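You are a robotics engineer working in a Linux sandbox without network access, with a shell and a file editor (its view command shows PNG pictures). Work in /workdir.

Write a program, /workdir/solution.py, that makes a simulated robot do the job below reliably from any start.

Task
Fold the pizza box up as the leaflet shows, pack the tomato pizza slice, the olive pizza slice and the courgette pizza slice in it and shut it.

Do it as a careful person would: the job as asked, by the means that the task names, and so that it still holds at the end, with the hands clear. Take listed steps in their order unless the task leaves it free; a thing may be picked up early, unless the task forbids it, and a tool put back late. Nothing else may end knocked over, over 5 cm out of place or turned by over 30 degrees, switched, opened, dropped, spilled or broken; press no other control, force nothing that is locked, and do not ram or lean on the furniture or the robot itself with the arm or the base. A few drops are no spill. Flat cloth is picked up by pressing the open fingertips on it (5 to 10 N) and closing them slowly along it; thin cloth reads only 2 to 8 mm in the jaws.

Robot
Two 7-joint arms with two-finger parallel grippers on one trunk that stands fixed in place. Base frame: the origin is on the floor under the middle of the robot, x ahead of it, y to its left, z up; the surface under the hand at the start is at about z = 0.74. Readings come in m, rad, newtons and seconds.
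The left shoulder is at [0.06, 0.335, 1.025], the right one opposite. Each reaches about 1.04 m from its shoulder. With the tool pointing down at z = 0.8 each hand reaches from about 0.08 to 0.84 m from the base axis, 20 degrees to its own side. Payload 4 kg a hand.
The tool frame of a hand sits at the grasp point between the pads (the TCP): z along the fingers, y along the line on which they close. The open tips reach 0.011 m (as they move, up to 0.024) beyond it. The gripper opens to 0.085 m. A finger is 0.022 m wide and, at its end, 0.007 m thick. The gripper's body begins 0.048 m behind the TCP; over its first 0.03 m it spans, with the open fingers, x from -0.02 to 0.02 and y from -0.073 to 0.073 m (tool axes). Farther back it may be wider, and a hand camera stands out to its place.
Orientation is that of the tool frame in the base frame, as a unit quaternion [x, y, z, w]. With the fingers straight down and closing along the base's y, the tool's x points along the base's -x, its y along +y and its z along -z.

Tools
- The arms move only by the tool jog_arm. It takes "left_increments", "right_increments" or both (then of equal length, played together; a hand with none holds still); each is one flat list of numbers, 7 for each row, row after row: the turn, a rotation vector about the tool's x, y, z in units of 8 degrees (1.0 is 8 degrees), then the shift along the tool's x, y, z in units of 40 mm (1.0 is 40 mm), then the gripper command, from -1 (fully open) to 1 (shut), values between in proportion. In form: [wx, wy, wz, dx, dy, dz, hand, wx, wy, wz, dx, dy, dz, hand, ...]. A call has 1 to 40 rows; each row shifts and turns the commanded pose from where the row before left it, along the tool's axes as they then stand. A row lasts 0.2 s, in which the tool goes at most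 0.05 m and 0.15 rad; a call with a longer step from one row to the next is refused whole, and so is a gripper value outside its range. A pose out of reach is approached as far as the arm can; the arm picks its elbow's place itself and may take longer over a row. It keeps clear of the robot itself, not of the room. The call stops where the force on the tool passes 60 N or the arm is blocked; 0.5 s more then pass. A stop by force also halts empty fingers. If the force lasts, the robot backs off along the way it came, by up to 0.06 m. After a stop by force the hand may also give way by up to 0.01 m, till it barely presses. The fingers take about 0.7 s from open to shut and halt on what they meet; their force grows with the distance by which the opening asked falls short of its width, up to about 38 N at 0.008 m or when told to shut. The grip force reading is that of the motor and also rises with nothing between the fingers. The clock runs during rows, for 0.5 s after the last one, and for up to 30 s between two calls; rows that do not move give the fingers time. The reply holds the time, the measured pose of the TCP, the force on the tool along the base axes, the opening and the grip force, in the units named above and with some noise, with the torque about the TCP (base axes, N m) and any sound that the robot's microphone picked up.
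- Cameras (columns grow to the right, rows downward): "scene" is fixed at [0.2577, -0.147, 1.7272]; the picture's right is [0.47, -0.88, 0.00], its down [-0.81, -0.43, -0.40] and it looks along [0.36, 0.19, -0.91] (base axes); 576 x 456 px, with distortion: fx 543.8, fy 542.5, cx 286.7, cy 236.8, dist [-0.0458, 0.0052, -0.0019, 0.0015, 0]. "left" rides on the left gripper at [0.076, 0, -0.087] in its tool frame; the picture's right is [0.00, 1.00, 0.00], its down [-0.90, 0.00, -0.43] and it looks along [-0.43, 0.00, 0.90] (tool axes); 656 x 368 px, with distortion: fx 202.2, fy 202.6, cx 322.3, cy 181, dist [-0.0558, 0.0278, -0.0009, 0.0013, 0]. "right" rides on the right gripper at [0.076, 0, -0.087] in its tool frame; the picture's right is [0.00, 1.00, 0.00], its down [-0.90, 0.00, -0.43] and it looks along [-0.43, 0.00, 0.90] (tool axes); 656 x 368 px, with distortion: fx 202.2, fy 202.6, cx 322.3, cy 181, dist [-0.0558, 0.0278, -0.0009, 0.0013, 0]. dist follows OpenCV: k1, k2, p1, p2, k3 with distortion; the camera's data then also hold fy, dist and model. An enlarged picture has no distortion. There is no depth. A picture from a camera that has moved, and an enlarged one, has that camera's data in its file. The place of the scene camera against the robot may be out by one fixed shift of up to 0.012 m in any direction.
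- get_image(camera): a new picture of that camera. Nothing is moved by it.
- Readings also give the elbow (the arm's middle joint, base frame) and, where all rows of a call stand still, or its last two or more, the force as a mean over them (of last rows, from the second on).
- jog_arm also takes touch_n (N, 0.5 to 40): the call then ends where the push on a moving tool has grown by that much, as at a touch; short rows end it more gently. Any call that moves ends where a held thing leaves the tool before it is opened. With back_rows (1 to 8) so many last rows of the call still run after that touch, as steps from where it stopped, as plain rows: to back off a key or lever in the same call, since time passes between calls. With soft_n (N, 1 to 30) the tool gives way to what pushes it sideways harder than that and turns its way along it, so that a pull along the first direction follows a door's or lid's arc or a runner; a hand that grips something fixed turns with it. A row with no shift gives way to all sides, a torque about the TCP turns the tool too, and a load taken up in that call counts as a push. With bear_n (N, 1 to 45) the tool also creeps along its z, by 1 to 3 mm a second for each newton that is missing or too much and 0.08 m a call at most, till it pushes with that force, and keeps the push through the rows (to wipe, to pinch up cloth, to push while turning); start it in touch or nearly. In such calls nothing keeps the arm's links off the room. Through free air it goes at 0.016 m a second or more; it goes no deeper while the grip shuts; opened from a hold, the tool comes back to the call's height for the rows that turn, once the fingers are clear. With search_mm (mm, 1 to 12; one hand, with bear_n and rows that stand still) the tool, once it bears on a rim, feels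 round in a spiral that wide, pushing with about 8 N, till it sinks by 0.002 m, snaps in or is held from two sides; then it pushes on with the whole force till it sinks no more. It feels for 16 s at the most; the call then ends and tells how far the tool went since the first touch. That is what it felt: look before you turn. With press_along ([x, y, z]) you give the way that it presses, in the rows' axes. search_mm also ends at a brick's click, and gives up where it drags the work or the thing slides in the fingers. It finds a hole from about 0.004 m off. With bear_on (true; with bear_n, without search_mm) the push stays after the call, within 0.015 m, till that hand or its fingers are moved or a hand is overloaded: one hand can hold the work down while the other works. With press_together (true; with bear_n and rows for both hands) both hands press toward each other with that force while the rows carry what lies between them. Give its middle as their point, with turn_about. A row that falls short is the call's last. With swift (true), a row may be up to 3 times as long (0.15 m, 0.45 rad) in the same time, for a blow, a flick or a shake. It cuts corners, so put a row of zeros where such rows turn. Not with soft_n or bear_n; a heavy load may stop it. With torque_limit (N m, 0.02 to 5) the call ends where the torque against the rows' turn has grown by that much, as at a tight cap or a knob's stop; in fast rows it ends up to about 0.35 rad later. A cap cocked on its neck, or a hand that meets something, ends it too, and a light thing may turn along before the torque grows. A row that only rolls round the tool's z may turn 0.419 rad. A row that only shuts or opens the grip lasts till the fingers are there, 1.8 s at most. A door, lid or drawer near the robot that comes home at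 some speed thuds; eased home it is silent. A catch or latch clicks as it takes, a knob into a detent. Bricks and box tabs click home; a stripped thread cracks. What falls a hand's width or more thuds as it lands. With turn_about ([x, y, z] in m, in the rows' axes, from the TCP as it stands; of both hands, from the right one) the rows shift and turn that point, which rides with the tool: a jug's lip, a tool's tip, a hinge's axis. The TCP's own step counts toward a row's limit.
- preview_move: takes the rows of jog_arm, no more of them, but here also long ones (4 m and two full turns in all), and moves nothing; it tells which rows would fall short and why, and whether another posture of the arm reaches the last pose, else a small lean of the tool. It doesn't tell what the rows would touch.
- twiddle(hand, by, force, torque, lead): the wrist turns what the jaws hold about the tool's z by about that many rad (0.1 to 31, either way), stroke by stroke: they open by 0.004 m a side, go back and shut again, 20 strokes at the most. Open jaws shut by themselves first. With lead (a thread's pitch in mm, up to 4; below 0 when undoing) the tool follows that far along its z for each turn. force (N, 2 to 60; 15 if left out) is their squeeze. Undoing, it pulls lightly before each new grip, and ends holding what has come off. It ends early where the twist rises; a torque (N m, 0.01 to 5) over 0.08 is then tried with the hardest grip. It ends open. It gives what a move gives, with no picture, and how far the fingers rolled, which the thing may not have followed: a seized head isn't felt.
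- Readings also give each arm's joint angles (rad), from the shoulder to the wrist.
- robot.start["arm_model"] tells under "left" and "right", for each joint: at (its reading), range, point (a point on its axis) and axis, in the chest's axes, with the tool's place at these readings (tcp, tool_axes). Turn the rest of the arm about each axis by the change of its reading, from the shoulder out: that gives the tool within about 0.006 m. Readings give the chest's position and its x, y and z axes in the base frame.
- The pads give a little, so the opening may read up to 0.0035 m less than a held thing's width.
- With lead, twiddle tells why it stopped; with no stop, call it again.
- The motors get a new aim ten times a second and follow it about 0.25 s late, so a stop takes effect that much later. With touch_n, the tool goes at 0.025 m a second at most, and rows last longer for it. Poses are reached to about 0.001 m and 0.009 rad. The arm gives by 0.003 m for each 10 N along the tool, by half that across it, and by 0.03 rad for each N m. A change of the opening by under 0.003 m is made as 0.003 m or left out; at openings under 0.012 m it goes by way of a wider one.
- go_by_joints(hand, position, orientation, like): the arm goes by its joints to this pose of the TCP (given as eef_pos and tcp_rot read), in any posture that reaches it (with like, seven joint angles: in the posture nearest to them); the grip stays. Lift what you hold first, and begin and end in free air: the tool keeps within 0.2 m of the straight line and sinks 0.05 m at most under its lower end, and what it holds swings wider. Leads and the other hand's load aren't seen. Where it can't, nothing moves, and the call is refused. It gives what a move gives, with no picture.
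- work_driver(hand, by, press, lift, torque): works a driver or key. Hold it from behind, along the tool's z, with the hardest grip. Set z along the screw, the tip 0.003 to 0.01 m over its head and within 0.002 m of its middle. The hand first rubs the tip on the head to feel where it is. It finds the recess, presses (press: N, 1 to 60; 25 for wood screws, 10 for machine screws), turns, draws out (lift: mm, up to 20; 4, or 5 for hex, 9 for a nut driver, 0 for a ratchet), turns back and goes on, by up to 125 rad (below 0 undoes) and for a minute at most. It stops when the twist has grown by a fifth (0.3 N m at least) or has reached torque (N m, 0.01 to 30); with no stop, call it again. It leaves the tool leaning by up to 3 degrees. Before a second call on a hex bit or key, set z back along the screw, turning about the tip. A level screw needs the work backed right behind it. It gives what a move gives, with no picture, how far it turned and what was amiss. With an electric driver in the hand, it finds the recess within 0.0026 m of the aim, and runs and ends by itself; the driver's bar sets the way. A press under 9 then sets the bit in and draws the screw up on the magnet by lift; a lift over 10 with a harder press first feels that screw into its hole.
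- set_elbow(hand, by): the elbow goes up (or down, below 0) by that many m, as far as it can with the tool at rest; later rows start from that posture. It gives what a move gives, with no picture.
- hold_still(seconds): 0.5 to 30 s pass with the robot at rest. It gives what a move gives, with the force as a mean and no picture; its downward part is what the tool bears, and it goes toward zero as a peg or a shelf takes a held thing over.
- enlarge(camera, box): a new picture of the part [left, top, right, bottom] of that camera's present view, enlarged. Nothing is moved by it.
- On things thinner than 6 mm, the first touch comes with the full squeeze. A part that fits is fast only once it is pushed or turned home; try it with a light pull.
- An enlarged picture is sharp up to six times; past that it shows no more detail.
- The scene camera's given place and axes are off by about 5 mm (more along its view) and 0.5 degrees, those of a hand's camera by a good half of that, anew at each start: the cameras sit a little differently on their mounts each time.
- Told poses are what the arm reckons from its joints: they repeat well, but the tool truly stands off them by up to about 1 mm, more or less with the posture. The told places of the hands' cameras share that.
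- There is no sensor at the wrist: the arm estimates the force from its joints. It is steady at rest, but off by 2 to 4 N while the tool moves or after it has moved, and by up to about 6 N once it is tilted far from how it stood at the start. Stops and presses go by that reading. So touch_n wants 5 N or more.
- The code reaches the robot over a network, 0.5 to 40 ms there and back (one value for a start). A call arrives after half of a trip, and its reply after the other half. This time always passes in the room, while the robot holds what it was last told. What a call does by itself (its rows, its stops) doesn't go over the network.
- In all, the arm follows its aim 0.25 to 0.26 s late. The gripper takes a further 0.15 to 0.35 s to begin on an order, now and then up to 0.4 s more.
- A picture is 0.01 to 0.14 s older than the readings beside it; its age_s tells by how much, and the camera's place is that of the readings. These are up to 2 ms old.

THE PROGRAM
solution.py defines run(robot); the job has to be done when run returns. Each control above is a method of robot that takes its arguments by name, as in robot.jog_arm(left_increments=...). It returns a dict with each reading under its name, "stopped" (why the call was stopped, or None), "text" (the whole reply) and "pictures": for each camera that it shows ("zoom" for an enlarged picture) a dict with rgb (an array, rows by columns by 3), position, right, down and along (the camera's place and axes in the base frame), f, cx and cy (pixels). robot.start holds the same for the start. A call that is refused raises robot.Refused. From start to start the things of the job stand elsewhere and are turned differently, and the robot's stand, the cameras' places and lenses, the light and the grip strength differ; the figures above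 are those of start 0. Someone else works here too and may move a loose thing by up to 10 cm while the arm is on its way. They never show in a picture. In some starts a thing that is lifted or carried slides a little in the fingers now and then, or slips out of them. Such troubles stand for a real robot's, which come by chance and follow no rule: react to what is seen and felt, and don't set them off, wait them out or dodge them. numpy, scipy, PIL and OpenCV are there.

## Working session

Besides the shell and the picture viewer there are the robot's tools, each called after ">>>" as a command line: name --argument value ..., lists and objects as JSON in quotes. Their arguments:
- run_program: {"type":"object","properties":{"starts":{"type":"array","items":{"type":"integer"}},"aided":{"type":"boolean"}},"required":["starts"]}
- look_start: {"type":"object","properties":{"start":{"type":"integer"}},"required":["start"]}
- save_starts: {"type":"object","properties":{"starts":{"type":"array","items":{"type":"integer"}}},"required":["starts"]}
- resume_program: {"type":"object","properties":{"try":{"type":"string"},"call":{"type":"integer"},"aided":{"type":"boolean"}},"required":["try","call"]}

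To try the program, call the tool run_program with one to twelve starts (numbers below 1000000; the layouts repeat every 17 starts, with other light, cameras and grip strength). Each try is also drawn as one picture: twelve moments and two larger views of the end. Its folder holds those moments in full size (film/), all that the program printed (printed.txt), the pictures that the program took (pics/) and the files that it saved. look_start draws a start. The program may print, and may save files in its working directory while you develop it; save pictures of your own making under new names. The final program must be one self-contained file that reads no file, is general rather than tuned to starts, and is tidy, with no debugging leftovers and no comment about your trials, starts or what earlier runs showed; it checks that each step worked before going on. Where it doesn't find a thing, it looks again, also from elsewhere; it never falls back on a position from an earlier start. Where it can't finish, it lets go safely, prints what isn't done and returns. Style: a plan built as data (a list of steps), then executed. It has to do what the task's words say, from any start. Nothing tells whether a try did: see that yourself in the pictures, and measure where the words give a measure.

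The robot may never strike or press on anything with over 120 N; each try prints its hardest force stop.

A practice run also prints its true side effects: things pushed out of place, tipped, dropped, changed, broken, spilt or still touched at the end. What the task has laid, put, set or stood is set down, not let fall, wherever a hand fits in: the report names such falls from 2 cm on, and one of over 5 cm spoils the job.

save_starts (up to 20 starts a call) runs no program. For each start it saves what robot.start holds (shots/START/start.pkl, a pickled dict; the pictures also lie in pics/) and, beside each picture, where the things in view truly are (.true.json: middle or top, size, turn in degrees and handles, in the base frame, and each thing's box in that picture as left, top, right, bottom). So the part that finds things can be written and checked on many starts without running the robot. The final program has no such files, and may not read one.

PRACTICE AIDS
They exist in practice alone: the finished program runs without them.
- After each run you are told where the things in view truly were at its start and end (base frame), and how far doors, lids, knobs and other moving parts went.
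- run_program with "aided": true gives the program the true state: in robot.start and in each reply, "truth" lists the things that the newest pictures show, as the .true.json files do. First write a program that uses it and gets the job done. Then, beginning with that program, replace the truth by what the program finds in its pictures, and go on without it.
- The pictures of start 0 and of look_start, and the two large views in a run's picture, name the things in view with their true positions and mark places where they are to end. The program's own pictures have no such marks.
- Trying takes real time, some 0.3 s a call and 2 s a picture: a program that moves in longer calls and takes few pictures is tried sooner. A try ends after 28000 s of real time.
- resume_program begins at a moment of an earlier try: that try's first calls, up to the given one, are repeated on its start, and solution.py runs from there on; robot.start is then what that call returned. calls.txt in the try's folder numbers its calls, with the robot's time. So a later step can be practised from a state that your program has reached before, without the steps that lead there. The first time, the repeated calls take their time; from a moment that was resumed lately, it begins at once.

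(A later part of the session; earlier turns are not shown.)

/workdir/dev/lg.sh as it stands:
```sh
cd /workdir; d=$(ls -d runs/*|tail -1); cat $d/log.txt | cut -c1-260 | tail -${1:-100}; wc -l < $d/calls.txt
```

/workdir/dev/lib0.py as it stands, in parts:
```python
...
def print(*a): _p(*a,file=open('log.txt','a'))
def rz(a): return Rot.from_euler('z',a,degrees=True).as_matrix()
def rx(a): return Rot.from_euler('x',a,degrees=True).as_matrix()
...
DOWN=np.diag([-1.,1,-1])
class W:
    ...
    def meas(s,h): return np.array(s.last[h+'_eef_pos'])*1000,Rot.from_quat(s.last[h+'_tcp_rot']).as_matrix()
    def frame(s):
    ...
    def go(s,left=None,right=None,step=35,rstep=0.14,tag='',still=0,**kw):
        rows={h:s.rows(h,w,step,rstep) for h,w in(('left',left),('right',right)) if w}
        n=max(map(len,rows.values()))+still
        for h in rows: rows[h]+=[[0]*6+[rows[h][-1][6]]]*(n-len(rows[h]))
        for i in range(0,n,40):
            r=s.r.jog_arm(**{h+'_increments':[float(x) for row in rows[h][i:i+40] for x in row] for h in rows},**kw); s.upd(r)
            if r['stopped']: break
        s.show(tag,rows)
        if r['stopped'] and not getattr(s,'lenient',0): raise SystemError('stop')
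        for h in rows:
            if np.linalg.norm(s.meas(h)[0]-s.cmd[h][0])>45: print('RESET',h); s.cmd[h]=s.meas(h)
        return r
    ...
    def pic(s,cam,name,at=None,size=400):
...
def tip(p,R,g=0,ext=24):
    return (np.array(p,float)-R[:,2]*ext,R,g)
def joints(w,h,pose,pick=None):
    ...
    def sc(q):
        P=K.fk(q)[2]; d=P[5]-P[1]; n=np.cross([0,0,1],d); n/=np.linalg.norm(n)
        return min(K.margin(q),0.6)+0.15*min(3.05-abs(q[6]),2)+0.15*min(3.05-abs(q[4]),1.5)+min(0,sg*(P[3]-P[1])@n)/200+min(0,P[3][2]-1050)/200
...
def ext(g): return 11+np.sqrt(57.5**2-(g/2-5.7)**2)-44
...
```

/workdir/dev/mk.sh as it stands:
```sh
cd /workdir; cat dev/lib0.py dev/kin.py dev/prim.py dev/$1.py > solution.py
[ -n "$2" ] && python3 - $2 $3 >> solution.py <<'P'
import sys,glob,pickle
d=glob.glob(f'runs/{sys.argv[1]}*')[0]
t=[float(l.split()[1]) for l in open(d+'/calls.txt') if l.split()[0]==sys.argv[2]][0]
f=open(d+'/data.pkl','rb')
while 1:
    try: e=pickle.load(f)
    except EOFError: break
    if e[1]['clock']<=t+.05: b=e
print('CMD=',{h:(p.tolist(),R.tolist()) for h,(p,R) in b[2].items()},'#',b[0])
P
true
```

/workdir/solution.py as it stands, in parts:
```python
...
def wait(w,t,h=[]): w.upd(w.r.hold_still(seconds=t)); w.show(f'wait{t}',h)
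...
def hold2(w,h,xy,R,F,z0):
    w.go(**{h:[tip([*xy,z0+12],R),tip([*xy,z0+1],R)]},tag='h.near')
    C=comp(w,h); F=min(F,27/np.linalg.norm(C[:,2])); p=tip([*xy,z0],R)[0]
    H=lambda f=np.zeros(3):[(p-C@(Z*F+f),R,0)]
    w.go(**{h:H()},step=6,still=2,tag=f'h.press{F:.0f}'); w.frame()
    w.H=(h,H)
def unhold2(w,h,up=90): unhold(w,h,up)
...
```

```bash
cd /workdir/dev; cat prim.py; echo ------; cat e11.py; echo -----; cat e16.py; echo -----; cat e18.py; echo -----; cat e21.py; echo ------; cat e23.py
```

```text
Z=np.array([0,0,1.])
def sc(a): t=np.radians(a); return np.sin(t),np.cos(t)
def wait(w,t,h=[]): w.upd(w.r.hold_still(seconds=t)); w.show(f'wait{t}',h)
def hold(w,h,xy,R,depth,z0=6,g=0):
    P=lambda z,d=(0,0):(lambda t:(t[0],t[1],g))(tip([xy[0]+d[0],xy[1]+d[1],z],R,ext=ext(g)))
    w.go(**{h:[P(z0+10)]},tag='h.above',still=2); F0=w.B.T@w.last[h+'_ft_force']
    w.go(**{h:[P(z0-depth)]},step=5,still=2,tag='h.press'); F=w.B.T@w.last[h+'_ft_force']-F0
    d=F[:2]*0.42
    w.go(**{h:[P(z0-depth,d)]},still=2,tag='h.even'); w.frame()
    p=w.B.T@(w.cmd[h][0]-w.C)
    return lambda v=(0,0,0):[(p+v,R,g)]
def unhold(w,h,up=60):
    p,R=w.meas(h); p=w.B.T@(p-w.C); R=w.B.T@w.cmd[h][1]
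    w.go(**{h:[(p+[0,0,3],R),(p+[0,0,up],R)]},step=15,tag='unhold'); w.frame()
def lift(w,h,hh,H,O,u,L,R,ax,A,half=11):
    O=np.array(O,float);u=np.array(u,float)
    T=lambda a,z:tip(O+u*(a+half)+Z*z,R)
    def P(a,d): s,c=sc(a); return T((L-d)*c,(L-d)*s-2+3*min(a/3,1))
    w.go(**{h:[T(L+8,90),T(L+8,8)]},tag='p.above')
    w.go(**{h:[T(L+8,-2)]},step=5,tag='p.down')
    w.go(**{h:[P(0,ax)],hh:H(u*ax)},step=5,tag='p.in',still=2)
    for B in (A[:len(A)//2],A[len(A)//2:]):
        w.go(**{h:[P(a,ax) for a in B],hh:[H(u*ax*sc(a)[1])[0] for a in B]},step=16,tag='p.lift',still=2)
    w.go(**{h:[P(A[-1]*.75,4),P(A[-1]*.5,0),T(L+5,12),T(L+5,3)],hh:H()},step=6,tag='p.rel',still=2)
    return T
def panel(w,h,hh,H,O,u,L,R,over,dw,ax=9):
    T=lift(w,h,hh,H,O,u,L,R,ax,list(range(2,20,2))+list(range(20,51,3)))
    w.go(**{h:[T(L*sc(a)[1]-2,max(3,L*sc(a)[0]-16)) for a in (20,30,40,50,60,70,80)]},step=8,tag='p.80',still=2)
    def Q(o,r=L-11): s,c=sc(o); return T(r*c+1.5*s,1.5+r*s-1.5*c)
    for d in dw:
        w.go(**{h:[Q(a) for a in list(range(80,over,12))+[over]]},step=12,tag=f'over{over}',still=2)
        wait(w,d)
        w.go(**{h:[Q(a) for a in range(over,70,-12)]+[T(28,L-18)]},step=12,tag='back',still=2)
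    w.go(**{h:[T(35,100)]},tag='p.up'); w.frame()
def ear(w,h,sx,sy,R,gend=13,dw=0):
    g=60; z=25
    def G(x,y,z=z,g=g): return (np.array([sx*(x+30),sy*(y+11),z])-R[:,2]*ext(g),R,g)
    def E(a,r=40):
        s,c=sc(a); return G(100-r*s+1.5*c+14*max(0,min(1,(90-a)/30)),78.2+r*c+1.5*s+2)
    w.go(**{h:[G(130,112,100),G(130,112)]},tag='e.start')
    w.go(**{h:[E(a) for a in range(0,121,15)]+[G(57,42)]},step=12,tag='e.sweep',still=2)
    w.go(**{h:[G(57,42,g=gend)]},tag='e.pinch',still=5)
    if dw: wait(w,dw)
    w.go(**{h:[G(57,42)]},tag='e.open',still=4)
    w.go(**{h:[E(a) for a in (120,100,80,65)]},step=14,tag='e.back',still=2)
    p=E(65)
    w.go(**{h:[(p[0]+[0,0,75],R,g)]},tag='e.up')
FING=np.array([(sx*w_,sy*b,-h) for h,w_,b in [(h,11,np.interp(h,[0,10,30,50],[7,13,14,30])) for h in range(0,51,2)] for sx in(1,-1) for sy in(1,-1)])
def ear2(w,h,sx,sy,R,a0=-45,a1=170,dw=0):
    Fp=FING@R.T; zl=Fp[:,2].min()
    def E(a,gap=0,up=0):
        s,c=sc(a); d=np.array([-sx*s,sy*c,0]); n=np.array([sx*c,sy*s,0])
        z=np.interp(a,[100,150],[28,12])-zl; r=np.interp(a,[100,150],[36,46])
        P=Fp[Fp[:,2]+z<=51]
        return tip(np.array([sx*91.5,sy*78.2,z+up])+d*r+n*(1.5+gap-(P@n).min()),R)
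    w.go(**{h:[E(a0,6,70),E(a0,6)]},tag='e.start')
    w.go(**{h:[E(a) for a in range(a0,121,15)]},step=12,tag='e.120',still=2)
    w.go(**{h:[E(a) for a in (135,150,160,a1)]},step=8,tag='e.over',still=2)
    if dw: wait(w,dw)
    w.go(**{h:[E(a) for a in (160,150,135,120,105,90,75)]+[E(75,4,60)]},step=12,tag='e.back',still=2)
def nudge(w,h,sx,y,R,x=90.5):
    Fp=FING@R.T; n=np.array([sx,0,0]); z=36-Fp[:,2].min(); P=Fp[Fp[:,2]+z<=52]
    N=lambda x,up=0: tip(np.array([0,y,z+up])+n*(x-(P@n).min()),R)
    w.go(**{h:[N(115,60),N(115)]},tag='n.start')
    w.go(**{h:[N(x)]},step=6,tag='n.in',still=2)
    w.go(**{h:[N(112),N(112,60)]},step=10,tag='n.out',still=2)
def front(w,H):
    R=rz(90)@DOWN
    joints(w,'right',tip([0,-210,100],R))
    T=lift(w,'right','left',H,[0,-132.6,0],[0,-1,0],55.4,R,9,list(range(2,20,2))+list(range(20,51,3)))
    T=lambda a,z:tip([0,-81.5-a-11,z],R)
    def P(a,ch): s,c=sc(a); return T(ch*c,max(3,ch*s-16))
    w.go(right=[P(*a) for a in [(8,104),(14,102),(20,101),(30,100),(40,99),(50,98),(60,97),(70,96)]],step=6,tag='f70',still=2)
    w.go(right=[T(15,80),T(-8,80)],step=6,tag='f.90',still=2)
    w.go(right=[T(60,70),T(100,70)],step=8,tag='f.rel',still=2)
def roll(w):
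    def C(y,z,lam):
        R=rx(lam)@ry(-20)@rz(90)@DOWN; s,c=sc(lam)
        return tip([10,y+11*c-2.4*s,z+11*s+2.4*c],R)
    joints(w,'right',C(-200,75,20))
    P=[[(-190,55,20),(-150,58,20),(-125,70,20),(-95,82,20),(-70,83,20)],[(-57,78,20),(-48,71,20)],[(-52,65,20)],[(-53,58,20),(-53,52,20)],[(-55,40,20)],[(-58,32,20)],[(-63,26,10)],[(-69,22,0)],[(-73,20,0)],[(-77,19,0)],[(-81,18,-2)]]
    for i,Q in enumerate(P):
        r=w.go(right=[C(*q) for q in Q],step=8 if i==0 else 4,rstep=.05,tag=f'r{Q[-1]}',still=2)
        for l in w.last['text'].split('\n'):
            if 'ound' in l or 'lick' in l: print(l)
        if i in(3,5,7,10): w.pic('scene','b',[0,-70,40],260)
        if r['stopped']: break
    w.go(right=[C(-50,25,0),C(-50,90,0)],step=6,tag='rel',still=2)
    w.pic('scene','b',[0,-70,40],260)
def comp(w,h):
    t,R,P,A=Kin(MODEL,h).fk(np.array(w.last[h+'_joint angles']))
    J=np.cross(A,t-P).T/1000; Jt=np.cross(A,t+R[:,2]*24-P).T/1000
    return w.B.T@(J@np.diag([1.12,1.1,.88,1.07,4.1,3.1,3.1])@Jt.T+.29*np.outer(R[:,2],R[:,2]))@w.B
def hold2(w,h,xy,R,F,z0):
    w.go(**{h:[tip([*xy,z0+12],R),tip([*xy,z0+1],R)]},tag='h.near')
    C=comp(w,h); F=min(F,27/np.linalg.norm(C[:,2])); p=tip([*xy,z0],R)[0]
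    H=lambda f=np.zeros(3):[(p-C@(Z*F+f),R,0)]
    w.go(**{h:H()},step=6,still=2,tag=f'h.press{F:.0f}'); w.frame()
    w.H=(h,H)
def unhold2(w,h,up=90): unhold(w,h,up)
def lift2(w,h,O,u,L,R,F,A,half=11,Fz=3):
    O=np.array(O,float);u=np.array(u,float)
    T=lambda a,z:tip(O+u*(a+half)+Z*z,R)
    w.go(**{h:[T(L+8,90),T(L+8,8)]},tag='p.above')
    w.go(**{h:[T(L+8,-2)]},step=5,tag='p.down')
    C=comp(w,h)
    def P(a,f): s,c=sc(a); p=T(L*c,L*s); k=min(a/3,1); return (p[0]-C@(f*(u*c+Z*s)+Fz*(u*s-Z*c)*k+Z*4*(1-k)),R)
    hh,H=w.H; k=max(0,F-6)
    w.go(**{h:[P(0,F)],hh:H(-u*k)},step=5,tag='p.in',still=2)
    for B in (A[:len(A)//2],A[len(A)//2:]):
        w.go(**{h:[P(a,F) for a in B],hh:[H(-u*k*sc(a)[1])[0] for a in B]},step=16,tag='p.lift',still=2)
    w.go(**{h:[P(A[-1]*.75,F*.5),P(A[-1]*.5,0),T(L+5,12),T(L+5,3)],hh:H()},step=6,tag='p.rel',still=2)
    return T
def panel2(w,h,O,u,L,R,over,dw,F=15):
    T=lift2(w,h,O,u,L,R,F,list(range(2,20,2))+list(range(20,51,3)))
    w.go(**{h:[T(L*sc(a)[1]-2,max(3,L*sc(a)[0]-16)) for a in (20,30,40,50,60,70,80)]},step=8,tag='p.80',still=2)
    def Q(o,r=L-11): s,c=sc(o); return T(r*c+1.5*s,1.5+r*s-1.5*c)
    w.go(**{h:[Q(a) for a in list(range(80,over,12))+[over]]},step=12,tag=f'over{over}',still=2)
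    wait(w,dw,['left','right'])
    w.go(**{h:[Q(a) for a in range(over,70,-12)]+[T(28,L-18)]},step=12,tag='back',still=2)
    w.go(**{h:[T(35,100)]},tag='p.up'); w.frame()
------
def run(robot):
    w=W(robot); w.frame()
    RH=rz(-10)@rx(45)@DOWN
    w.go(left=[tip([-165,10,200],DOWN)],right=[tip([-60,-350,200],DOWN)],tag='L above')
    joints(w,'right',tip([0,-15,100],RH))
    H=hold(w,'right',(0,-15),RH,28)
    panel(w,'left','right',H,[-91.5,-15,0],[-1,0,0],51.5,DOWN,159,[7])
    w.go(left=[tip([-120,60,150],DOWN),tip([150,60,150],DOWN)],tag='cross'); w.frame()
    panel(w,'left','right',H,[91.5,-15,0],[1,0,0],51.5,DOWN,164,[7])
    ear2(w,'left',1,1,DOWN)
    ear2(w,'left',-1,1,DOWN)
    unhold(w,'right',100)
    w.go(right=[tip([0,-250,150],RH)])
    RH2=rx(-40)@DOWN
    joints(w,'left',tip([0,40,100],RH2))
    H=hold(w,'left',(0,40),RH2,20)
    joints(w,'right',tip([-140,-120,120],DOWN))
    ear2(w,'right',-1,-1,DOWN)
    nudge(w,'right',-1,-50,DOWN)
    RR=rx(12)@ry(-22)@rz(180)@DOWN
    joints(w,'right',tip([120,-130,120],RR))
    ear2(w,'right',1,-1,RR)
    nudge(w,'right',1,-60,RR)
    w.frame(); w.pic('scene','b',[0,0,50],400)
    front(w,H)
    roll(w)
-----
def snd(w):
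    for l in w.last['text'].split('\n'):
        if 'ound' in l or 'lick' in l: print(l)
def run(robot):
    w=W(robot); w.frame()
    p=w.B.T@(w.cmd['left'][0]-w.C); RH=w.B.T@w.cmd['left'][1]
    H=lambda v=(0,0,0):[(p+v,RH,0)]
    def C(y,z,lam):
        R=rx(lam)@ry(-15)@rz(90)@DOWN; s,c=sc(lam)
        return tip([-30,y+11*c-1.8*s,z+11*s+1.8*c],R)
    P=[([(-190,55,20),(-150,58,20),(-125,70,20),(-95,82,20),(-70,83,20),(-57,78,20),(-48,71,20)],0),([(-52,65,20),(-53,58,20),(-53,52,20),(-55,40,20),(-58,32,20)],0),([(-63,26,10),(-69,22,0),(-73,20,0)],4),([(-79,16,-2)],6),([(-80,0,-2)],6),([(-80,-11,-2)],6)]
    for i,(Q,hy) in enumerate(P):
        r=w.go(right=[C(*q) for q in Q],left=H((0,hy,0)),step=8 if i==0 else 4,rstep=.05,tag=f'r{Q[-1]}',still=2); snd(w)
        if r['stopped']: break
    unhold(w,'left',100); w.show('')
    RL=rx(-15)@ry(8)@rz(-90)@DOWN
    joints(w,'left',tip([60,20,130],RL))
    w.go(left=[tip([60,-75,90],RL),tip([60,-75,66],RL)],tag='above',still=2)
    w.pic('scene','b',[0,-70,40],260)
    for z in (55,51,47,43,39,35):
        w.go(left=[tip([60,-75,z],RL)],step=3,tag=f'z{z}',still=2); snd(w)
    w.pic('scene','b',[0,-70,40],260)
    w.go(left=[tip([60,-75,100],RL)],step=6,tag='up',still=2); snd(w)
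    w.go(right=[C(-72,5,0),C(-50,25,0),C(-50,90,0)],step=6,tag='rel',still=2); snd(w)
    w.pic('scene','b',[0,-70,40],260)
-----
def snd(w):
    for l in w.last['text'].split('\n'):
        if 'ound' in l or 'lick' in l: print(l)
def run(robot):
    w=W(robot); w.frame(); w.g['right']=0
    print(robot.start['text'][:1500])
    R=ry(-15)@DOWN
    G=lambda z,g,y=-78.2:(np.array([-30,y,z])-R[:,2]*ext(10),R,g)
    RL=w.B.T@w.cmd['left'][1]; p=w.B.T@(w.cmd['left'][0]-w.C)
    for dz in (8,16,24,32,24,16,8,0):
        w.go(left=[(p+[0,0,dz],RL)],right=[G(9,0)],step=4,tag=f'dz{dz}',still=3); snd(w)
    w.go(right=[G(9,15)],tag='open',still=4); snd(w)
    w.go(right=[G(9,40)],tag='open',still=4); snd(w)
    w.go(right=[G(110,40)],tag='up',still=2); snd(w)
    unhold(w,'left',60); snd(w)
    w.pic('scene','b',[0,-70,40],260)
-----
def run(robot):
    w=W(robot); w.frame()
    w.go(left=[tip([40,100,200],w.B.T@w.cmd['left'][1])],right=[tip([-30,-78,160],w.B.T@w.cmd['right'][1])],tag='up')
    joints(w,'left',tip([-170,260,130],DOWN))
    RH=rz(-25)@rx(48)@rz(-90)@DOWN
    joints(w,'right',tip([35,215,110],RH))
    hold2(w,'right',(35,215),RH,40,11)
    for F in (7,9,11,13):
        lift2(w,'left',[-87,215,0],[-1,0,0],43.5,DOWN,F,list(range(2,20,2))+list(range(20,51,3))); w.frame()
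        if w.T['pizza box left lid wing']['now']>12: break
    panel2(w,'left',[-87,215,0],[-1,0,0],43.5,DOWN,163,7,11)
    unhold2(w,'right')
    RH=rz(-35)@rx(45)@rz(-90)@DOWN
    w.go(right=[tip([-10,215,40],RH)])
    hold2(w,'right',(-10,215),RH,40,11)
    w.go(left=[tip([-120,330,200],DOWN),tip([150,330,200],DOWN)],tag='cross'); w.frame()
    R=ry(-10)@rz(180)@DOWN
    joints(w,'left',tip([150,230,130],R))
    panel2(w,'left',[87,215,0],[1,0,0],43.5,R,160,7,11)
    R=rz(-90)@DOWN
    w.go(left=[tip([130,330,150],w.B.T@w.cmd['left'][1])])
    joints(w,'left',tip([-10,350,130],R))
    panel2(w,'left',[-10,285.5,0],[0,1,0],44,R,170,7,11)
    assert w.T['pizza box left lid wing']['now']>80 and w.T['pizza box right lid wing']['now']>80
    unhold2(w,'right',150)
    RH=rz(-15)@rx(32)@rz(-90)@DOWN
    w.go(right=[tip([0,25,130],RH)])
    hold2(w,'right',(0,25),RH,20,9)
    T=lift2(w,'left',[0,81.5,0],[0,1,0],205.5,R,7,list(range(1,8))+list(range(8,31,2)),Fz=1)
    def P(a,ch): s,c=sc(a); return T(ch*c,max(3,ch*s-16))
    w.go(left=[P(*a) for a in [(8,203),(12,202),(20,201),(30,200),(40,199),(50,198)]],step=10,tag='b50',still=2)
    w.go(left=[P(*a) for a in [(60,197),(70,197),(80,197),(90,197),(100,197)]],step=12,tag='b100',still=2)
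    wait(w,7)
    w.go(left=[P(*a) for a in [(90,197),(80,197),(70,200),(60,210),(55,230)]],step=12,tag='rel',still=2)
    w.pic('scene','b',[0,60,100],500)
    w.go(left=[P(*a) for a in [(60,200),(70,197),(80,197),(90,197)]],step=12,tag='b90',still=2)
    def Q(l,r,d=0): s,c=sc(l); return tip([0,81.5-r*s+(1.5-d)*c+11,52.6+r*c+(1.5-d)*s],R)
    w.go(left=[Q(l,125) for l in (10,20,30,35)],step=12,tag='l35',still=2)
    unhold2(w,'right',45)
    w.go(right=[tip([-10,-100,110],RH),tip([-10,-200,110],RH)],tag='out')
    for L in ((45,55),(60,65),(70,),(75,),(80,),(85,),(90,)):
        w.go(left=[Q(l,125) for l in L],step=8,tag=f'l{L[-1]}',still=2)
        if L[-1] in(65,75): w.pic('scene','b',[0,0,50],350)
    for d in (3,7,12): w.go(left=[Q(90,125,d)],step=4,tag=f'd{d}',still=2)
    w.pic('scene','b',[0,0,50],350)
    wait(w,7)
    w.go(left=[Q(90,125,-10)],step=4,tag='up',still=2)
    w.go(left=[Q(90,125,-120)],step=8,tag='up',still=2)
    w.pic('scene','b',[0,0,50],350)
------
def slices(w):
    R=rx(20)@rz(-90)@DOWN
    def G(p,R,g): return (np.array(p,float)-R[:,2]*ext(41),R,g)
    for i,(n,x,g) in enumerate((('tomato',46,40),('olive',-46,39),('courgette',0,41))):
        t=w.T[n+' pizza slice']; c=w.B.T@(np.array(t['centre'])*1000-w.C); a=t['yaw']-np.degrees(np.arctan2(w.B[1,0],w.B[0,0]))
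        a=(a-90+90+60)%180-90-60
        Rp=rz(a)@R; c[2]=25
        if i==2:
            w.go(right=[G([0,2,90],R,10)],still=3); w.go(right=[G([0,2,14],R,10)],step=15); w.go(right=[G([0,2,14],R,44)],still=4,tag='spread'); w.go(right=[G([0,2,14],R,38)],still=2);w.go(right=[G([0,2,130],R,60)])
        if i==0: joints(w,'right',G(c+Z*110,Rp,60))
        else: w.go(right=[G(c+Z*110,Rp,60)])
        w.go(right=[G(c+Z*30,Rp,60),G(c,Rp,60)],step=20,still=1)
        if i==0: w.pic('right','r')
        w.go(right=[G(c,Rp,47)],still=3); w.go(right=[G(c,Rp,g)],still=4,tag='grip')
        w.go(right=[G(c+Z*100,Rp,g)],step=20,still=3,tag='lift'); print(w.T[n+' pizza slice'])
        w.go(right=[G([x,2,125],R,g)],step=25,rstep=.1); w.go(right=[G([x,2,30],R,g),G([x,2,16.5],R,g)],step=15,still=2,tag='set')
        w.go(right=[G([x,2,16.5],R,g+5)],still=4,tag='open'); w.go(right=[G([x,2,125],R,g+5)],step=20)
    w.pic('scene','b',[0,0,50],400)
    for n in('tomato','olive','courgette'): t=w.T[n+' pizza slice']; print(w.B.T@(np.array(t['centre'])*1000-w.C),t['yaw'])
def run(robot):
    w=W(robot); w.frame()
    p,RH=w.cmd['right']; p=w.B.T@(p-w.C); RH=w.B.T@RH; C=comp(w,'right')
    w.H=('right',lambda f=np.zeros(3):[(p-C@f,RH,0)])
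    R=w.B.T@w.cmd['left'][1]
    panel2(w,'left',[-10,285.5,0],[0,1,0],44,R,170,7,15)
    assert w.T['pizza box lid flap']['now']>80
    unhold2(w,'right',150)
    RH=rx(38)@rz(90)@DOWN; X=-72
    w.go(right=[tip([-20,-30,200],w.B.T@w.cmd['right'][1])]); joints(w,'right',tip([-91.5,-30,130],RH))
    hold2(w,'right',(-91.5,-25),RH,22,60)
    lift2(w,'left',[X,132.6,0],[0,1,0],154.5,R,8,list(range(1,8))+list(range(8,51,2)),Fz=1)
    def K(y,z,t): R=rx(-t)@rz(-90)@DOWN; return tip(np.array([X,y,z])+11*R[:,0],R)
    def Q(b,l,r,d=0):
        s,c=sc(b); S,C=sc(b+l); return K(81.5+51.1*c+r*C+(1.5-d)*S,1.5+51.1*s+r*S-(1.5-d)*C,np.clip(120-b-l,0,55))
    w.go(left=[K(305,36,0),K(305,36,55)],tag='tilt')
    w.go(left=[K(262,36,55)]+[Q(0,l,135) for l in(20,30,40,50,60)],step=15,tag='l60',still=2)
    w.go(left=[Q(0,60,55)],step=15,tag='r55',still=2); w.pic('scene','b',[0,60,100],500)
    for B in ((5,10,15,20,30),(40,50,60),(70,80,90)):
        w.go(left=[Q(b,np.interp(b,[0,20],[60,48]),55) for b in B],step=12,tag=f'b{B[-1]}',still=2)
    assert w.T['pizza box back wall']['now']>50
    w.pic('scene','b',[0,60,100],500)
    wait(w,7)
    w.go(left=[Q(b,l,55) for b,l in((80,40),(70,30),(55,25),(45,20))],step=12,tag='rel',still=2)
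    unhold2(w,'right',100); w.go(right=[tip([-91.5,-200,170],RH)])
    slices(w)
    w.go(right=[tip([-30,-150,170],w.B.T@w.cmd['right'][1])]); joints(w,'right',tip([-91.5,-60,130],RH))
    hold2(w,'right',(-91.5,-40),RH,15,60)
    w.go(left=[Q(b,l,55) for b,l in((55,25),(65,35),(75,42),(90,48))],step=12,tag='b90',still=2)
    unhold2(w,'right',20); w.go(right=[tip([-130,-200,120],RH)],tag='out')
    X=0
    def Q2(l,r,d=0,Q=Q): return Q(90,l,r,d)
    X=-72
    for L in (((55,65),(60,70),(65,80)),((70,85),),((75,90),),((80,95),),((85,100),),((90,105),)):
        w.go(left=[Q2(*l) for l in L],step=8,tag=f'l{L[-1]}',still=2)
        if L[-1][0] in(70,80): w.pic('scene','b',[0,0,50],350)
    Q_=Q; Q=lambda l,r,d=0:Q_(90,l,105,d)
    for d in (3,7,12): w.go(left=[Q(90,125,d)],step=4,tag=f'd{d}',still=2)
    w.pic('scene','b',[0,0,50],350)
    wait(w,7)
    w.go(left=[Q(90,125,-10)],step=4,tag='up',still=2)
    w.go(left=[Q(90,125,-120)],step=8,tag='up',still=2)
    w.pic('scene','b',[0,0,50],350)
```

```bash
cd /workdir; sh dev/lg.sh 40; tail -15 runs/037_start11/calls.txt | cut -c1-200; ls runs/037_start11 runs/037_start11/pics | head -50; cat dev/m.py
```

```text
453 p.above l: e-0.2,0.0,-0.7 F1.5,-0.0,0.8  | iw=85.9 lbe=84.6 llw=95.3 ls=89.8 rbe=88.3 rlw=93.3 rs=89.8 box=594,209,9.0,0
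454 p.down l: e-0.1,0.1,1.9 F-0.2,-0.1,4.0  | 
456 p.in l: e1.4,10.0,3.7 r1.3 F0.7,12.5,4.1 r: e8.7,-1.0,22.2 r1.6 F-0.7,-6.6,18.5  | box=594,210,9.0,0
458 p.lift l: e0.9,10.4,0.7 r1.4 F2.0,12.8,-0.5 r: e8.6,-0.6,22.3 r1.6 F-1.4,-7.1,18.8  | lf=17.9 wt=93.3
461 p.lift l: e2.7,9.8,5.4 r1.4 F3.4,11.6,7.1 r: e7.7,1.4,23.0 r1.7 F-1.0,-4.6,18.9  | lf=48.5
464 p.rel l: e0.3,-0.2,0.2 F0.2,-0.6,0.2 r: e5.9,5.5,24.5 r1.9 F-0.4,-0.1,19.3  | lf=21.2
467 p.80 l: e0.6,2.0,1.0 F1.6,3.9,-0.7  | lf=81.4
469 over170 l: e0.3,0.0,1.0 F0.9,2.0,2.7  | lf=167.5
477 wait7 l: e0.3,0.0,1.0 F0.9,1.7,2.3 r: e5.9,5.5,24.5 r1.9 F-0.3,-0.1,19.2  | 
480 back l: e0.5,-0.0,-0.3 F0.5,0.5,-0.1  | lf=99.7
481 p.up l: e0.4,-0.4,0.0 F0.3,-0.5,-1.1  | 
485 unhold r: e0.2,1.1,-0.5 F0.2,1.6,-1.8  | wt=93.2
488  r: e-0.5,1.8,-1.4 F-0.5,3.0,0.1  | fw=89.5
496 joints r: e-0.0,-0.6,0.8 F0.4,1.9,-1.1  | 
497 h.near r: e-0.0,-0.6,-0.3 F-1.6,2.9,0.1  | 
499 h.press22 r: e4.4,1.9,16.2 r1.2 F0.4,2.5,19.4  | 
501 p.above l: e1.3,0.1,1.6 F-0.2,-0.2,-0.6  | 
502 p.down l: e0.7,-0.3,1.9 F-0.5,0.3,2.7  | 
504 p.in l: e1.4,3.3,2.2 F0.3,5.3,3.8 r: e4.8,0.5,16.1 r1.2 F0.5,0.0,19.3  | 
507 p.lift l: e0.6,4.1,1.5 F0.3,7.0,0.3 r: e4.7,0.5,16.1 r1.2 F0.4,-0.3,19.4  | bw=7.3 l=10.3
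511 p.lift l: e0.9,1.7,2.8 F1.2,3.6,2.5 r: e4.5,0.9,16.2 r1.2 F0.3,-0.2,19.5  | bw=0 l=50.2
517 p.rel l: e0.5,0.9,1.1 F0.5,-0.3,0.0 r: e4.2,1.9,16.2 r1.2 F0.5,1.1,19.1  | iw=86.0 l=17.9
520 tilt l: e1.5,-0.1,0.9 F1.6,1.5,-0.4  | 
523 l60 l: e0.6,0.4,1.2 F1.0,2.6,-2.0  | bw=11.1 l=45.8
525 r55 l: e0.9,0.8,0.8 F1.4,3.0,-1.1  | bw=10.4 llw=95.2 l=41.2 rlw=93.2
527 b30 l: e0.8,0.6,2.1 F1.4,2.7,-0.9  | bw=33.3 lbe=85.1 lfe=89.6 ls=89.7 l=40.8
529 b60 l: e0.7,1.1,1.7 F1.0,1.9,-0.7  | bw=61.4 lbe=87.8 l=42.9
531 b90 l: e0.9,1.2,1.9 F0.5,2.1,0.5  | bw=90.5 lbe=90.0 l=44.1 rbe=90.1
539 wait7  | l=44.0
542 rel l: e0.7,0.6,1.0 F1.0,0.6,0.2  | bw=45.6 lbe=86.5 l=21.8
545 unhold r: e-0.3,0.2,0.1 F-0.9,2.4,0.0  | bw=45.2 l=21.7 rbe=88.4
547  r: e-0.4,0.6,-0.4 F-1.4,2.4,-1.0  | 
552 joints r: e-0.1,-0.5,-0.5 F0.1,2.0,-0.4  | 
554  r: e-0.1,0.1,-0.1 F-0.6,2.2,-0.1 o60.3/0.0  | 
556  r: e-0.2,0.1,-0.1 F-0.6,2.2,-0.1 o47.6/0.0  | 
558 grip r: e-0.2,0.2,-0.6 F0.1,2.8,-0.8 o40.9/0.0  STOP stopped in row 5 (right hand): the held thing left the tool; the commanded pose is now the measured one | 
213
199 524.9 s get_image
200 524.9 s enlarge
201 527.0 s jog_arm
202 529.1 s jog_arm
203 531.3 s jog_arm
204 531.3 s enlarge
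205 538.8 s hold_still
206 542.3 s jog_arm
207 544.8 s jog_arm
208 547.0 s jog_arm
209 551.9 s go_by_joints
210 553.8 s jog_arm
211 553.8 s get_image
212 555.5 s jog_arm
213 557.5 s jog_arm
runs/037_start11:
calls.txt
data.pkl
film
film.png
log.txt
p01_b.pkl
p01_b.png
p02_b.pkl
p02_b.png
p03_r.pkl
p03_r.png
pics
printed.txt
solution.py

runs/037_start11/pics:
250_scene.json
250_scene.png
251_zoom.json
251_zoom.png
255_zoom.json
255_zoom.png
263_right.json
263_right.png
import sys,glob,cv2,numpy as np,os
d=sorted(glob.glob('/workdir/runs/*'))[-1] if sys.argv[1]=='-' else glob.glob(f'/workdir/runs/{sys.argv[1]}*')[0]
fs=[f for pat in (sys.argv[2:] or ['p*.png']) for f in sorted(glob.glob(d+'/'+pat))]
N=int(os.environ.get('N',3)); Wd=int(os.environ.get('W',500)); H=int(Wd*.79)
ims=[]
for f in fs:
    i=cv2.imread(f); k=min(Wd/i.shape[1],H/i.shape[0]); i=cv2.resize(i,None,fx=k,fy=k,interpolation=cv2.INTER_AREA); o=np.zeros((H,Wd,3),'u1'); o[:i.shape[0],:i.shape[1]]=i[:H,:Wd]
    cv2.putText(o,os.path.basename(f)[:-4],(4,14),0,0.5,(0,0,255),1); ims.append(o)
while len(ims)%N: ims.append(ims[0]*0)
cv2.imwrite('/tmp/a.png',np.vstack([np.hstack(ims[i:i+N]) for i in range(0,len(ims),N)]))
```

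```bash
cd /workdir; python3 - <<'P'
import pickle,json
s=pickle.load(open('shots/11/start.pkl','rb'))
print(s.keys())
print(s['text'][:3000])
import glob
for f in glob.glob('shots/11/pics/*scene*.true.json'):
    for t in json.load(open(f)) if isinstance(json.load(open(f)),list) else json.load(open(f)).get('things',[]): print(t)
P
```

```text
dict_keys(['stopped', 'text', 'clock', 'left_eef_pos', 'left_tcp_rot', 'left_ft_force', 'left_ft_torque', 'left_opening', 'left_finger_force', 'left_joint angles', 'left_elbow', 'right_eef_pos', 'right_tcp_rot', 'right_ft_force', 'right_ft_torque', 'right_opening', 'right_finger_force', 'right_joint angles', 'right_elbow', 'chest position', 'chest axes', 'pictures', 'arm_model'])
clock: 0.0
left_eef_pos: [0.539, 0.3163, 0.9779]
left_tcp_rot: [0.0, 1.0, -0.001, 0.0]
left_ft_force: [0.0, 0.0, 0.0]
left_ft_torque: [0.0, 0.0, 0.0]
left_opening: 0.0853
left_finger_force: 0.0
left_joint angles: [-0.569, 0.695, -1.077, 1.459, 0.614, 1.353, 2.601]
left_elbow: [0.278, 0.4801, 1.3521]
right_eef_pos: [0.498, -0.2177, 0.9738]
right_tcp_rot: [0.0, 1.0, 0.0, 0.001]
right_ft_force: [0.0, 0.0, 0.0]
right_ft_torque: [0.0, 0.0, 0.0]
right_opening: 0.0853
right_finger_force: 0.1
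right_joint angles: [-0.363, 0.6, -1.002, 1.566, 0.524, 1.264, 2.423]
right_elbow: [0.2759, -0.4209, 1.375]
chest position: [0.0001, 0.0001, 1.0247]
chest axes: [[1.0, 0.0004, 0.0], [-0.0004, 1.0, 0.0], [0.0, 0.0, 1.0]]
{'name': 'pizza box', 'centre': [0.589, 0.226, 0.741], 'size': [0.183, 0.163, 0.003], 'yaw': 0.0, 'tilt': 0, 'foot_top_z': [0.74, 0.743], 'box': [165, 228, 292, 311]}
{'name': 'tomato pizza slice', 'centre': [0.524, -0.095, 0.762], 'size': [0.1, 0.042, 0.02], 'yaw': -154.0, 'tilt': 0, 'foot_top_z': [0.752, 0.772], 'box': [365, 316, 397, 371]}
{'name': 'pizza box inside', 'top': [0.589, 0.227, 0.743], 'size': [0.156, 0.126], 'yaw': 0.0}
{'name': 'olive pizza slice', 'centre': [0.555, -0.167, 0.762], 'size': [0.1, 0.042, 0.02], 'yaw': -160.0, 'tilt': 0, 'foot_top_z': [0.752, 0.772], 'box': [415, 319, 448, 375]}
{'name': 'courgette pizza slice', 'centre': [0.585, -0.239, 0.762], 'size': [0.1, 0.042, 0.02], 'yaw': -160.0, 'tilt': 0, 'foot_top_z': [0.752, 0.772], 'box': [465, 322, 501, 379]}
{'name': 'pizza board', 'centre': [0.555, -0.167, 0.746], 'size': [0.15, 0.24, 0.012], 'yaw': -157.0, 'tilt': 0, 'foot_top_z': [0.74, 0.752], 'box': [352, 312, 518, 399]}
{'name': 'pizza box back wall', 'centre': [0.589, 0.333, 0.741], 'moves': 'turns', 'axis': [1.0, 0.0, 0.0], 'pivot': [0.589, 0.307, 0.741], 'now': -0.0, 'shut_open': [90.0, 0.0], 'box': [144, 222, 221, 281]}
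{'name': 'pizza box left back ear', 'centre': [0.472, 0.332, 0.741], 'handles': [[0.482, 0.354, 0.741]], 'moves': 'turns', 'axis': [1.0, 0.0, 0.0], 'pivot': [0.471, 0.303, 0.741], 'now': 0.0, 'shut_open': [90.0, 0.0], 'box': [128, 272, 166, 298]}
{'name': 'pizza box left side', 'centre': [0.472, 0.225, 0.741], 'moves': 'turns', 'axis': [0.0, 1.0, 0.0], 'pivot': [0.498, 0.225, 0.741], 'now': 0.0, 'shut_open': [90.0, 0.0], 'box': [149, 281, 240, 330]}
{'name': 'pizza box lid', 'centre': [0.588, 0.435, 0.741], 'moves': 'turns', 'axis': [1.0, 0.0, 0.0], 'pivot': [0.589, 0.358, 0.741], 'now': 0.0, 'shut_open': [90.0, 0.0], 'box': [85, 204, 199, 271]}
{'name': 'pizza box left lid wing', 'centre': [0.482, 0.438, 0.741], 'handles': [[0.466, 0.45, 0.741]], 'moves': 'turns', 'axis': [0.0, 1.0, 0.0], 'pivot': [0.501, 0.435, 0.741], 'now': 0.0, 'shut_open': [90.0, 0.0], 'box': [77, 248, 142, 276]}
{'name': 'pizza box right back ear', 'centre': [0.706, 0.333, 0.741], 'handles': [[0.702, 0.355, 0.741]], 'moves': 'turns', 'axis': [1.0, 0.0, 0.0], 'pivot': [0.707, 0.304, 0.741], 'now': 0.0, 'shut_open': [90.0, 0.0], 'box': [200, 211, 236, 228]}
{'name': 'pizza box right side', 'centre': [0.706, 0.226, 0.741], 'moves': 'turns', 'axis': [0.0, -1.0, 0.0], 'pivot': [0.681, 0.226, 0.741], 'now': 0.0, 'shut_open': [90.0, 0.0], 'box': [223, 216, 303, 251]}
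{'name': 'pizza box right lid wing', 'centre': [0.695, 0.439, 0.741], 'handles': [[0.71, 0.45, 0.741]], 'moves': 'turns', 'axis': [0.0, -1.0, 0.0], 'pivot': [0.675, 0.435, 0.741], 'now': 0.0, 'shut_open': [90.0, 0.0], 'box': [145, 197, 199, 222]}
{'name': 'pizza box front wall', 'centre': [0.59, 0.118, 0.741], 'moves': 'turns', 'axis': [-1.0, 0.0, 0.0], 'pivot': [0.59, 0.144, 0.741], 'now': -0.0, 'shut_open': [90.0, 0.0], 'box': [241, 251, 316, 321]}
{'name': 'pizza box left front ear', 'centre': [0.473, 0.118, 0.741], 'handles': [[0.483, 0.095, 0.741]], 'moves': 'turns', 'axis': [-1.0, 0.0, 0.0], 'pivot': [0.472, 0.147, 0.741], 'now': -0.0, 'shut_open': [90.0, 0.0], 'box': [224, 310, 270, 338]}
```

View /workdir/runs/037_start11/p03_r.png

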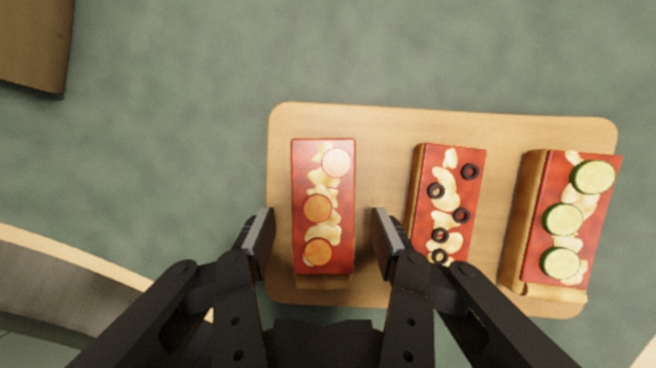

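View /workdir/runs/037_start11/film.png

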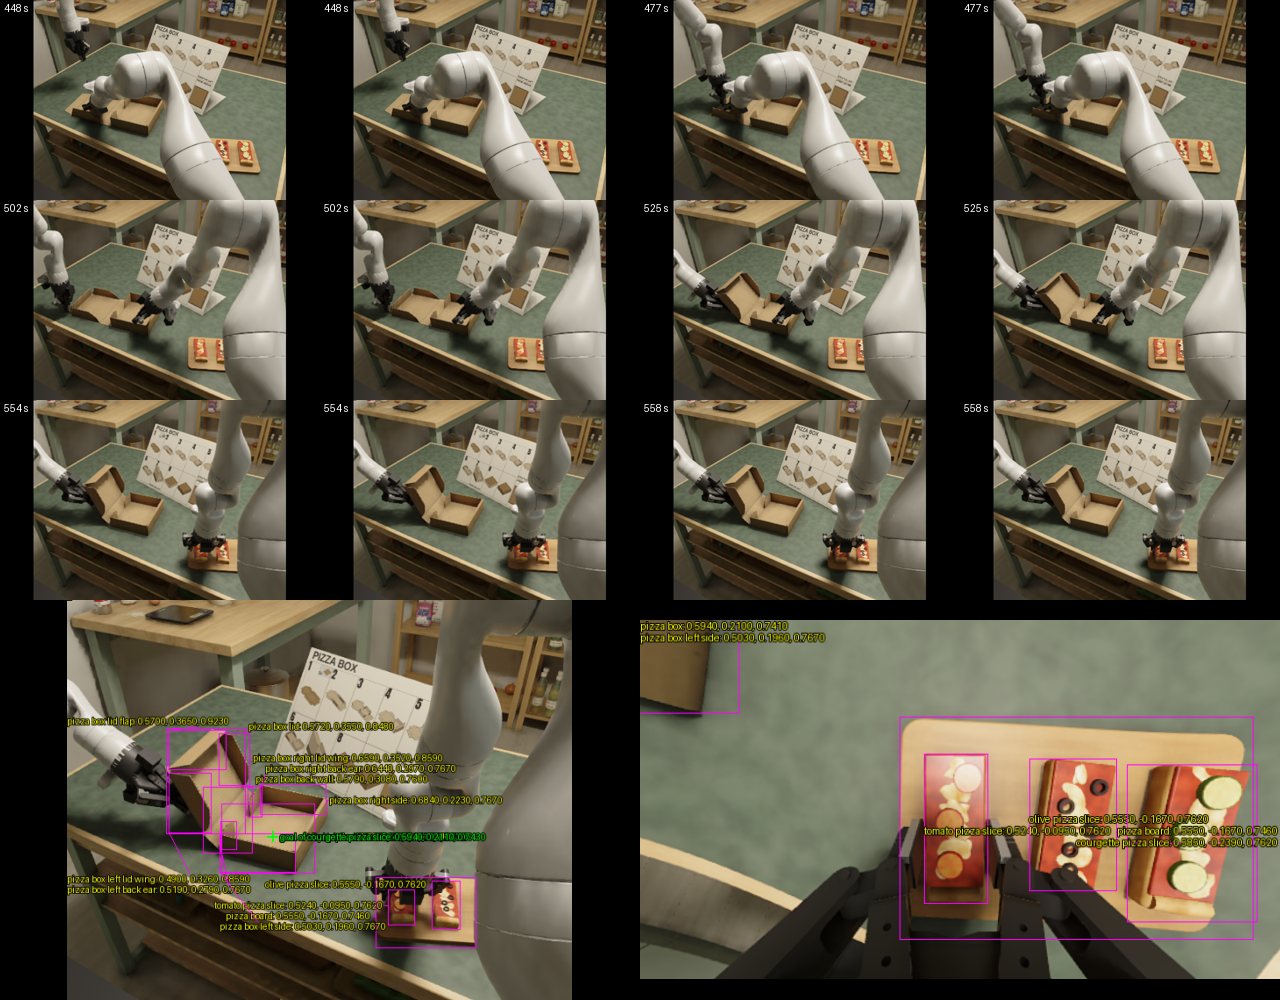

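```bash
cd /workdir/dev; python3 - <<'P'
s=open('lib0.py').read()
s=s.replace("        for h in rows:\n            if np.linalg.norm(s.meas","        if r['stopped']: s.cmd={h:s.meas(h) for h in('left','right')}\n        for h in rows:\n            if np.linalg.norm(s.meas")
open('lib0.py','w').write(s)
P
cat > e24.py <<'E'
def slices(w):
    R=rx(20)@rz(-90)@DOWN
    def G(p,R,g): return (np.array(p,float)-R[:,2]*ext(41),R,g)
    for i,(n,x,g) in enumerate((('tomato',46,38),('olive',-46,36),('courgette',0,39))):
        t=w.T[n+' pizza slice']; c=w.B.T@(np.array(t['centre'])*1000-w.C); a=t['yaw']-np.degrees(np.arctan2(w.B[1,0],w.B[0,0]))
        a=(a-90+90+60)%180-90-60
        Rp=rz(a)@R; c[2]=25
        if i==2:
            w.go(right=[G([0,2,90],R,10)],still=3); w.go(right=[G([0,2,14],R,10)],step=15); w.go(right=[G([0,2,14],R,44)],still=4,tag='spread'); w.go(right=[G([0,2,14],R,38)],still=2);w.go(right=[G([0,2,130],R,60)])
        if i>0:
            w.go(right=[G(c+Z*110,Rp,60)])
            w.go(right=[G(c+Z*30,Rp,60),G(c,Rp,60)],step=20,still=1)
            w.go(right=[G(c,Rp,47)],still=3)
        w.go(right=[G(c,Rp,g)],still=4,tag='grip')
        w.go(right=[G(c+Z*100,Rp,g)],step=20,still=3,tag='lift'); print(w.T[n+' pizza slice'])
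        w.go(right=[G([x,2,125],R,g)],step=25,rstep=.1); w.go(right=[G([x,2,30],R,g),G([x,2,16.5],R,g)],step=15,still=2,tag='set')
        w.go(right=[G([x,2,16.5],R,46)],still=4,tag='open'); w.go(right=[G([x,2,125],R,46)],step=20)
    w.pic('scene','b',[0,0,50],400); w.pic('right','r')
    for n in('tomato','olive','courgette'): t=w.T[n+' pizza slice']; print(w.B.T@(np.array(t['centre'])*1000-w.C),t['yaw'])
def run(robot):
    w=W(robot); w.frame(); w.lenient=1
    RH=rx(38)@rz(90)@DOWN; X=-72
    def K(y,z,t): R=rx(-t)@rz(-90)@DOWN; return tip(np.array([X,y,z])+11*R[:,0],R)
    def Q(b,l,r,d=0):
        s,c=sc(b); S,C=sc(b+l); return K(81.5+51.1*c+r*C+(1.5-d)*S,1.5+51.1*s+r*S-(1.5-d)*C,np.clip(120-b-l,0,55))
    slices(w); w.lenient=0
    w.go(right=[tip([-30,-150,170],w.B.T@w.cmd['right'][1])]); joints(w,'right',tip([-91.5,-60,130],RH))
    hold2(w,'right',(-91.5,-40),RH,15,60)
    w.go(left=[Q(b,l,55) for b,l in((55,25),(65,35),(75,42),(90,48))],step=12,tag='b90',still=2)
    unhold2(w,'right',20); w.go(right=[tip([-130,-200,120],RH)],tag='out')
    def Q2(l,r,d=0,Q=Q): return Q(90,l,r,d)
    for L in (((55,65),(60,70),(65,80)),((70,85),),((75,90),),((80,95),),((85,100),),((90,105),)):
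        w.go(left=[Q2(*l) for l in L],step=8,tag=f'l{L[-1]}',still=2)
        if L[-1][0] in(70,80): w.pic('scene','b',[0,0,50],350)
    Q_=Q; Q=lambda l,r,d=0:Q_(90,l,105,d)
    for d in (3,7,12): w.go(left=[Q(90,125,d)],step=4,tag=f'd{d}',still=2)
    w.pic('scene','b',[0,0,50],350)
    wait(w,7)
    w.go(left=[Q(90,125,-10)],step=4,tag='up',still=2)
    w.go(left=[Q(90,125,-120)],step=8,tag='up',still=2)
    w.pic('scene','b',[0,0,50],350)
E
cd ..; sh dev/mk.sh e24 037 212; tail -1 solution.py | cut -c1-100
```

```text
CMD= {'left': ([497.16021954948485, 365.0879313931929, 831.6013193982836], [[-0.08612233910139992, 0
```

>>> resume_program --try "037_start11" --call 212 --aided true

```text
start 11: the program ran to its end; ended at 668 s after 55 calls; force stops 0; side effects: pizza box lid is still touched; picture: runs/038_start11/film.png
truly, at the start (base frame, m): pizza box middle [0.589, 0.226, 0.741], turned 0.0 degrees; tomato pizza slice middle [0.524, -0.095, 0.762], turned -154.0 degrees; pizza box inside top [0.589, 0.227, 0.743], turned 0.0 degrees; olive pizza slice middle [0.555, -0.167, 0.762], turned -160.0 degrees; courgette pizza slice middle [0.585, -0.239, 0.762], turned -160.0 degrees; pizza board middle [0.555, -0.167, 0.746], turned -157.0 degrees; pizza box back wall middle [0.589, 0.333, 0.741], turned to -0.0 degrees (shut 90.0, open 0.0); pizza box left back ear middle [0.472, 0.332, 0.741], turned to 0.0 degrees (shut 90.0, open 0.0); pizza box left side middle [0.472, 0.225, 0.741], turned to 0.0 degrees (shut 90.0, open 0.0); pizza box lid middle [0.588, 0.435, 0.741], turned to 0.0 degrees (shut 90.0, open 0.0); pizza box left lid wing middle [0.482, 0.438, 0.741], turned to 0.0 degrees (shut 90.0, open 0.0); pizza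 box right back ear middle [0.706, 0.333, 0.741], turned to 0.0 degrees (shut 90.0, open 0.0); pizza box right side middle [0.706, 0.226, 0.741], turned to 0.0 degrees (shut 90.0, open 0.0); pizza box right lid wing middle [0.695, 0.439, 0.741], turned to 0.0 degrees (shut 90.0, open 0.0); pizza box front wall middle [0.59, 0.118, 0.741], turned to -0.0 degrees (shut 90.0, open 0.0); pizza box left front ear middle [0.473, 0.118, 0.741], turned to -0.0 degrees (shut 90.0, open 0.0)
truly, at the end (base frame, m): pizza box middle [0.609, 0.081, 0.741], turned -12.0 degrees; tomato pizza slice middle [0.66, 0.076, 0.753], turned -106.0 degrees; pizza box inside top [0.609, 0.083, 0.743], turned -12.0 degrees; olive pizza slice middle [0.553, 0.121, 0.753], turned -103.0 degrees; courgette pizza slice middle [0.612, 0.107, 0.753], turned -103.0 degrees; pizza box left lid wing middle [0.536, 0.147, 0.85], turned to 95.2 degrees (shut 90.0, open 0.0); pizza box lid flap middle [0.611, 0.094, 0.916], turned to 84.4 degrees (shut 90.0, open 0.0); pizza box lid middle [0.623, 0.147, 0.856], turned to 51.8 degrees (shut 90.0, open 0.0); pizza box left side middle [0.519, 0.101, 0.767], turned to 89.5 degrees (shut 90.0, open 0.0); pizza box left back ear middle [0.564, 0.172, 0.767], turned to 88.0 degrees (shut 90.0, open 0.0); pizza box right lid wing middle [0.703, 0.11, 0.85], turned to 93.1 degrees (shut 90.0, open 0.0); pizza box back wall middle [0.628, 0.171, 0.765], turned to 65.5 degrees (shut 90.0, open 0.0); pizza box wall top middle [0.592, 0.004, 0.792], turned to 93.1 degrees (shut 90.0, open 0.0); pizza box front wall middle [0.591, 0.001, 0.767], turned to 89.5 degrees (shut 90.0, open 0.0); pizza box inner wall middle [0.592, 0.008, 0.767], turned to 86.1 degrees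 (shut 90.0, open 0.0); pizza box right back ear middle [0.687, 0.145, 0.767], turned to 88.4 degrees (shut 90.0, open 0.0)
truly, parts that move: pizza box back wall turns from 90 (shut) to 0 (open) degrees: -0 at the start, -0 to 90.5 on the way, 65.5 at the end; pizza box left back ear turns from 90 (shut) to 0 (open) degrees: 0 at the start, 0 to 90.1 on the way, 88 at the end; pizza box left side turns from 90 (shut) to 0 (open) degrees: 0 at the start, 0 to 90.1 on the way, 89.5 at the end; pizza box lid turns from 90 (shut) to 0 (open) degrees: 0 at the start, 0 to 73.6 on the way, 51.8 at the end; pizza box left lid wing turns from 90 (shut) to 0 (open) degrees: 0 at the start, 0 to 95.3 on the way, 95.2 at the end; pizza box right back ear turns from 90 (shut) to 0 (open) degrees: 0 at the start, 0 to 90.1 on the way, 88.4 at the end; pizza box right side turns from 90 (shut) to 0 (open) degrees: 0 at the start, 0 to 89.8 on the way, 89.8 at the end; pizza box right lid wing turns from 90 (shut) to 0 (open) degrees: 0 at the start, 0 to 93.3 on the way, 93.1 at the end
```

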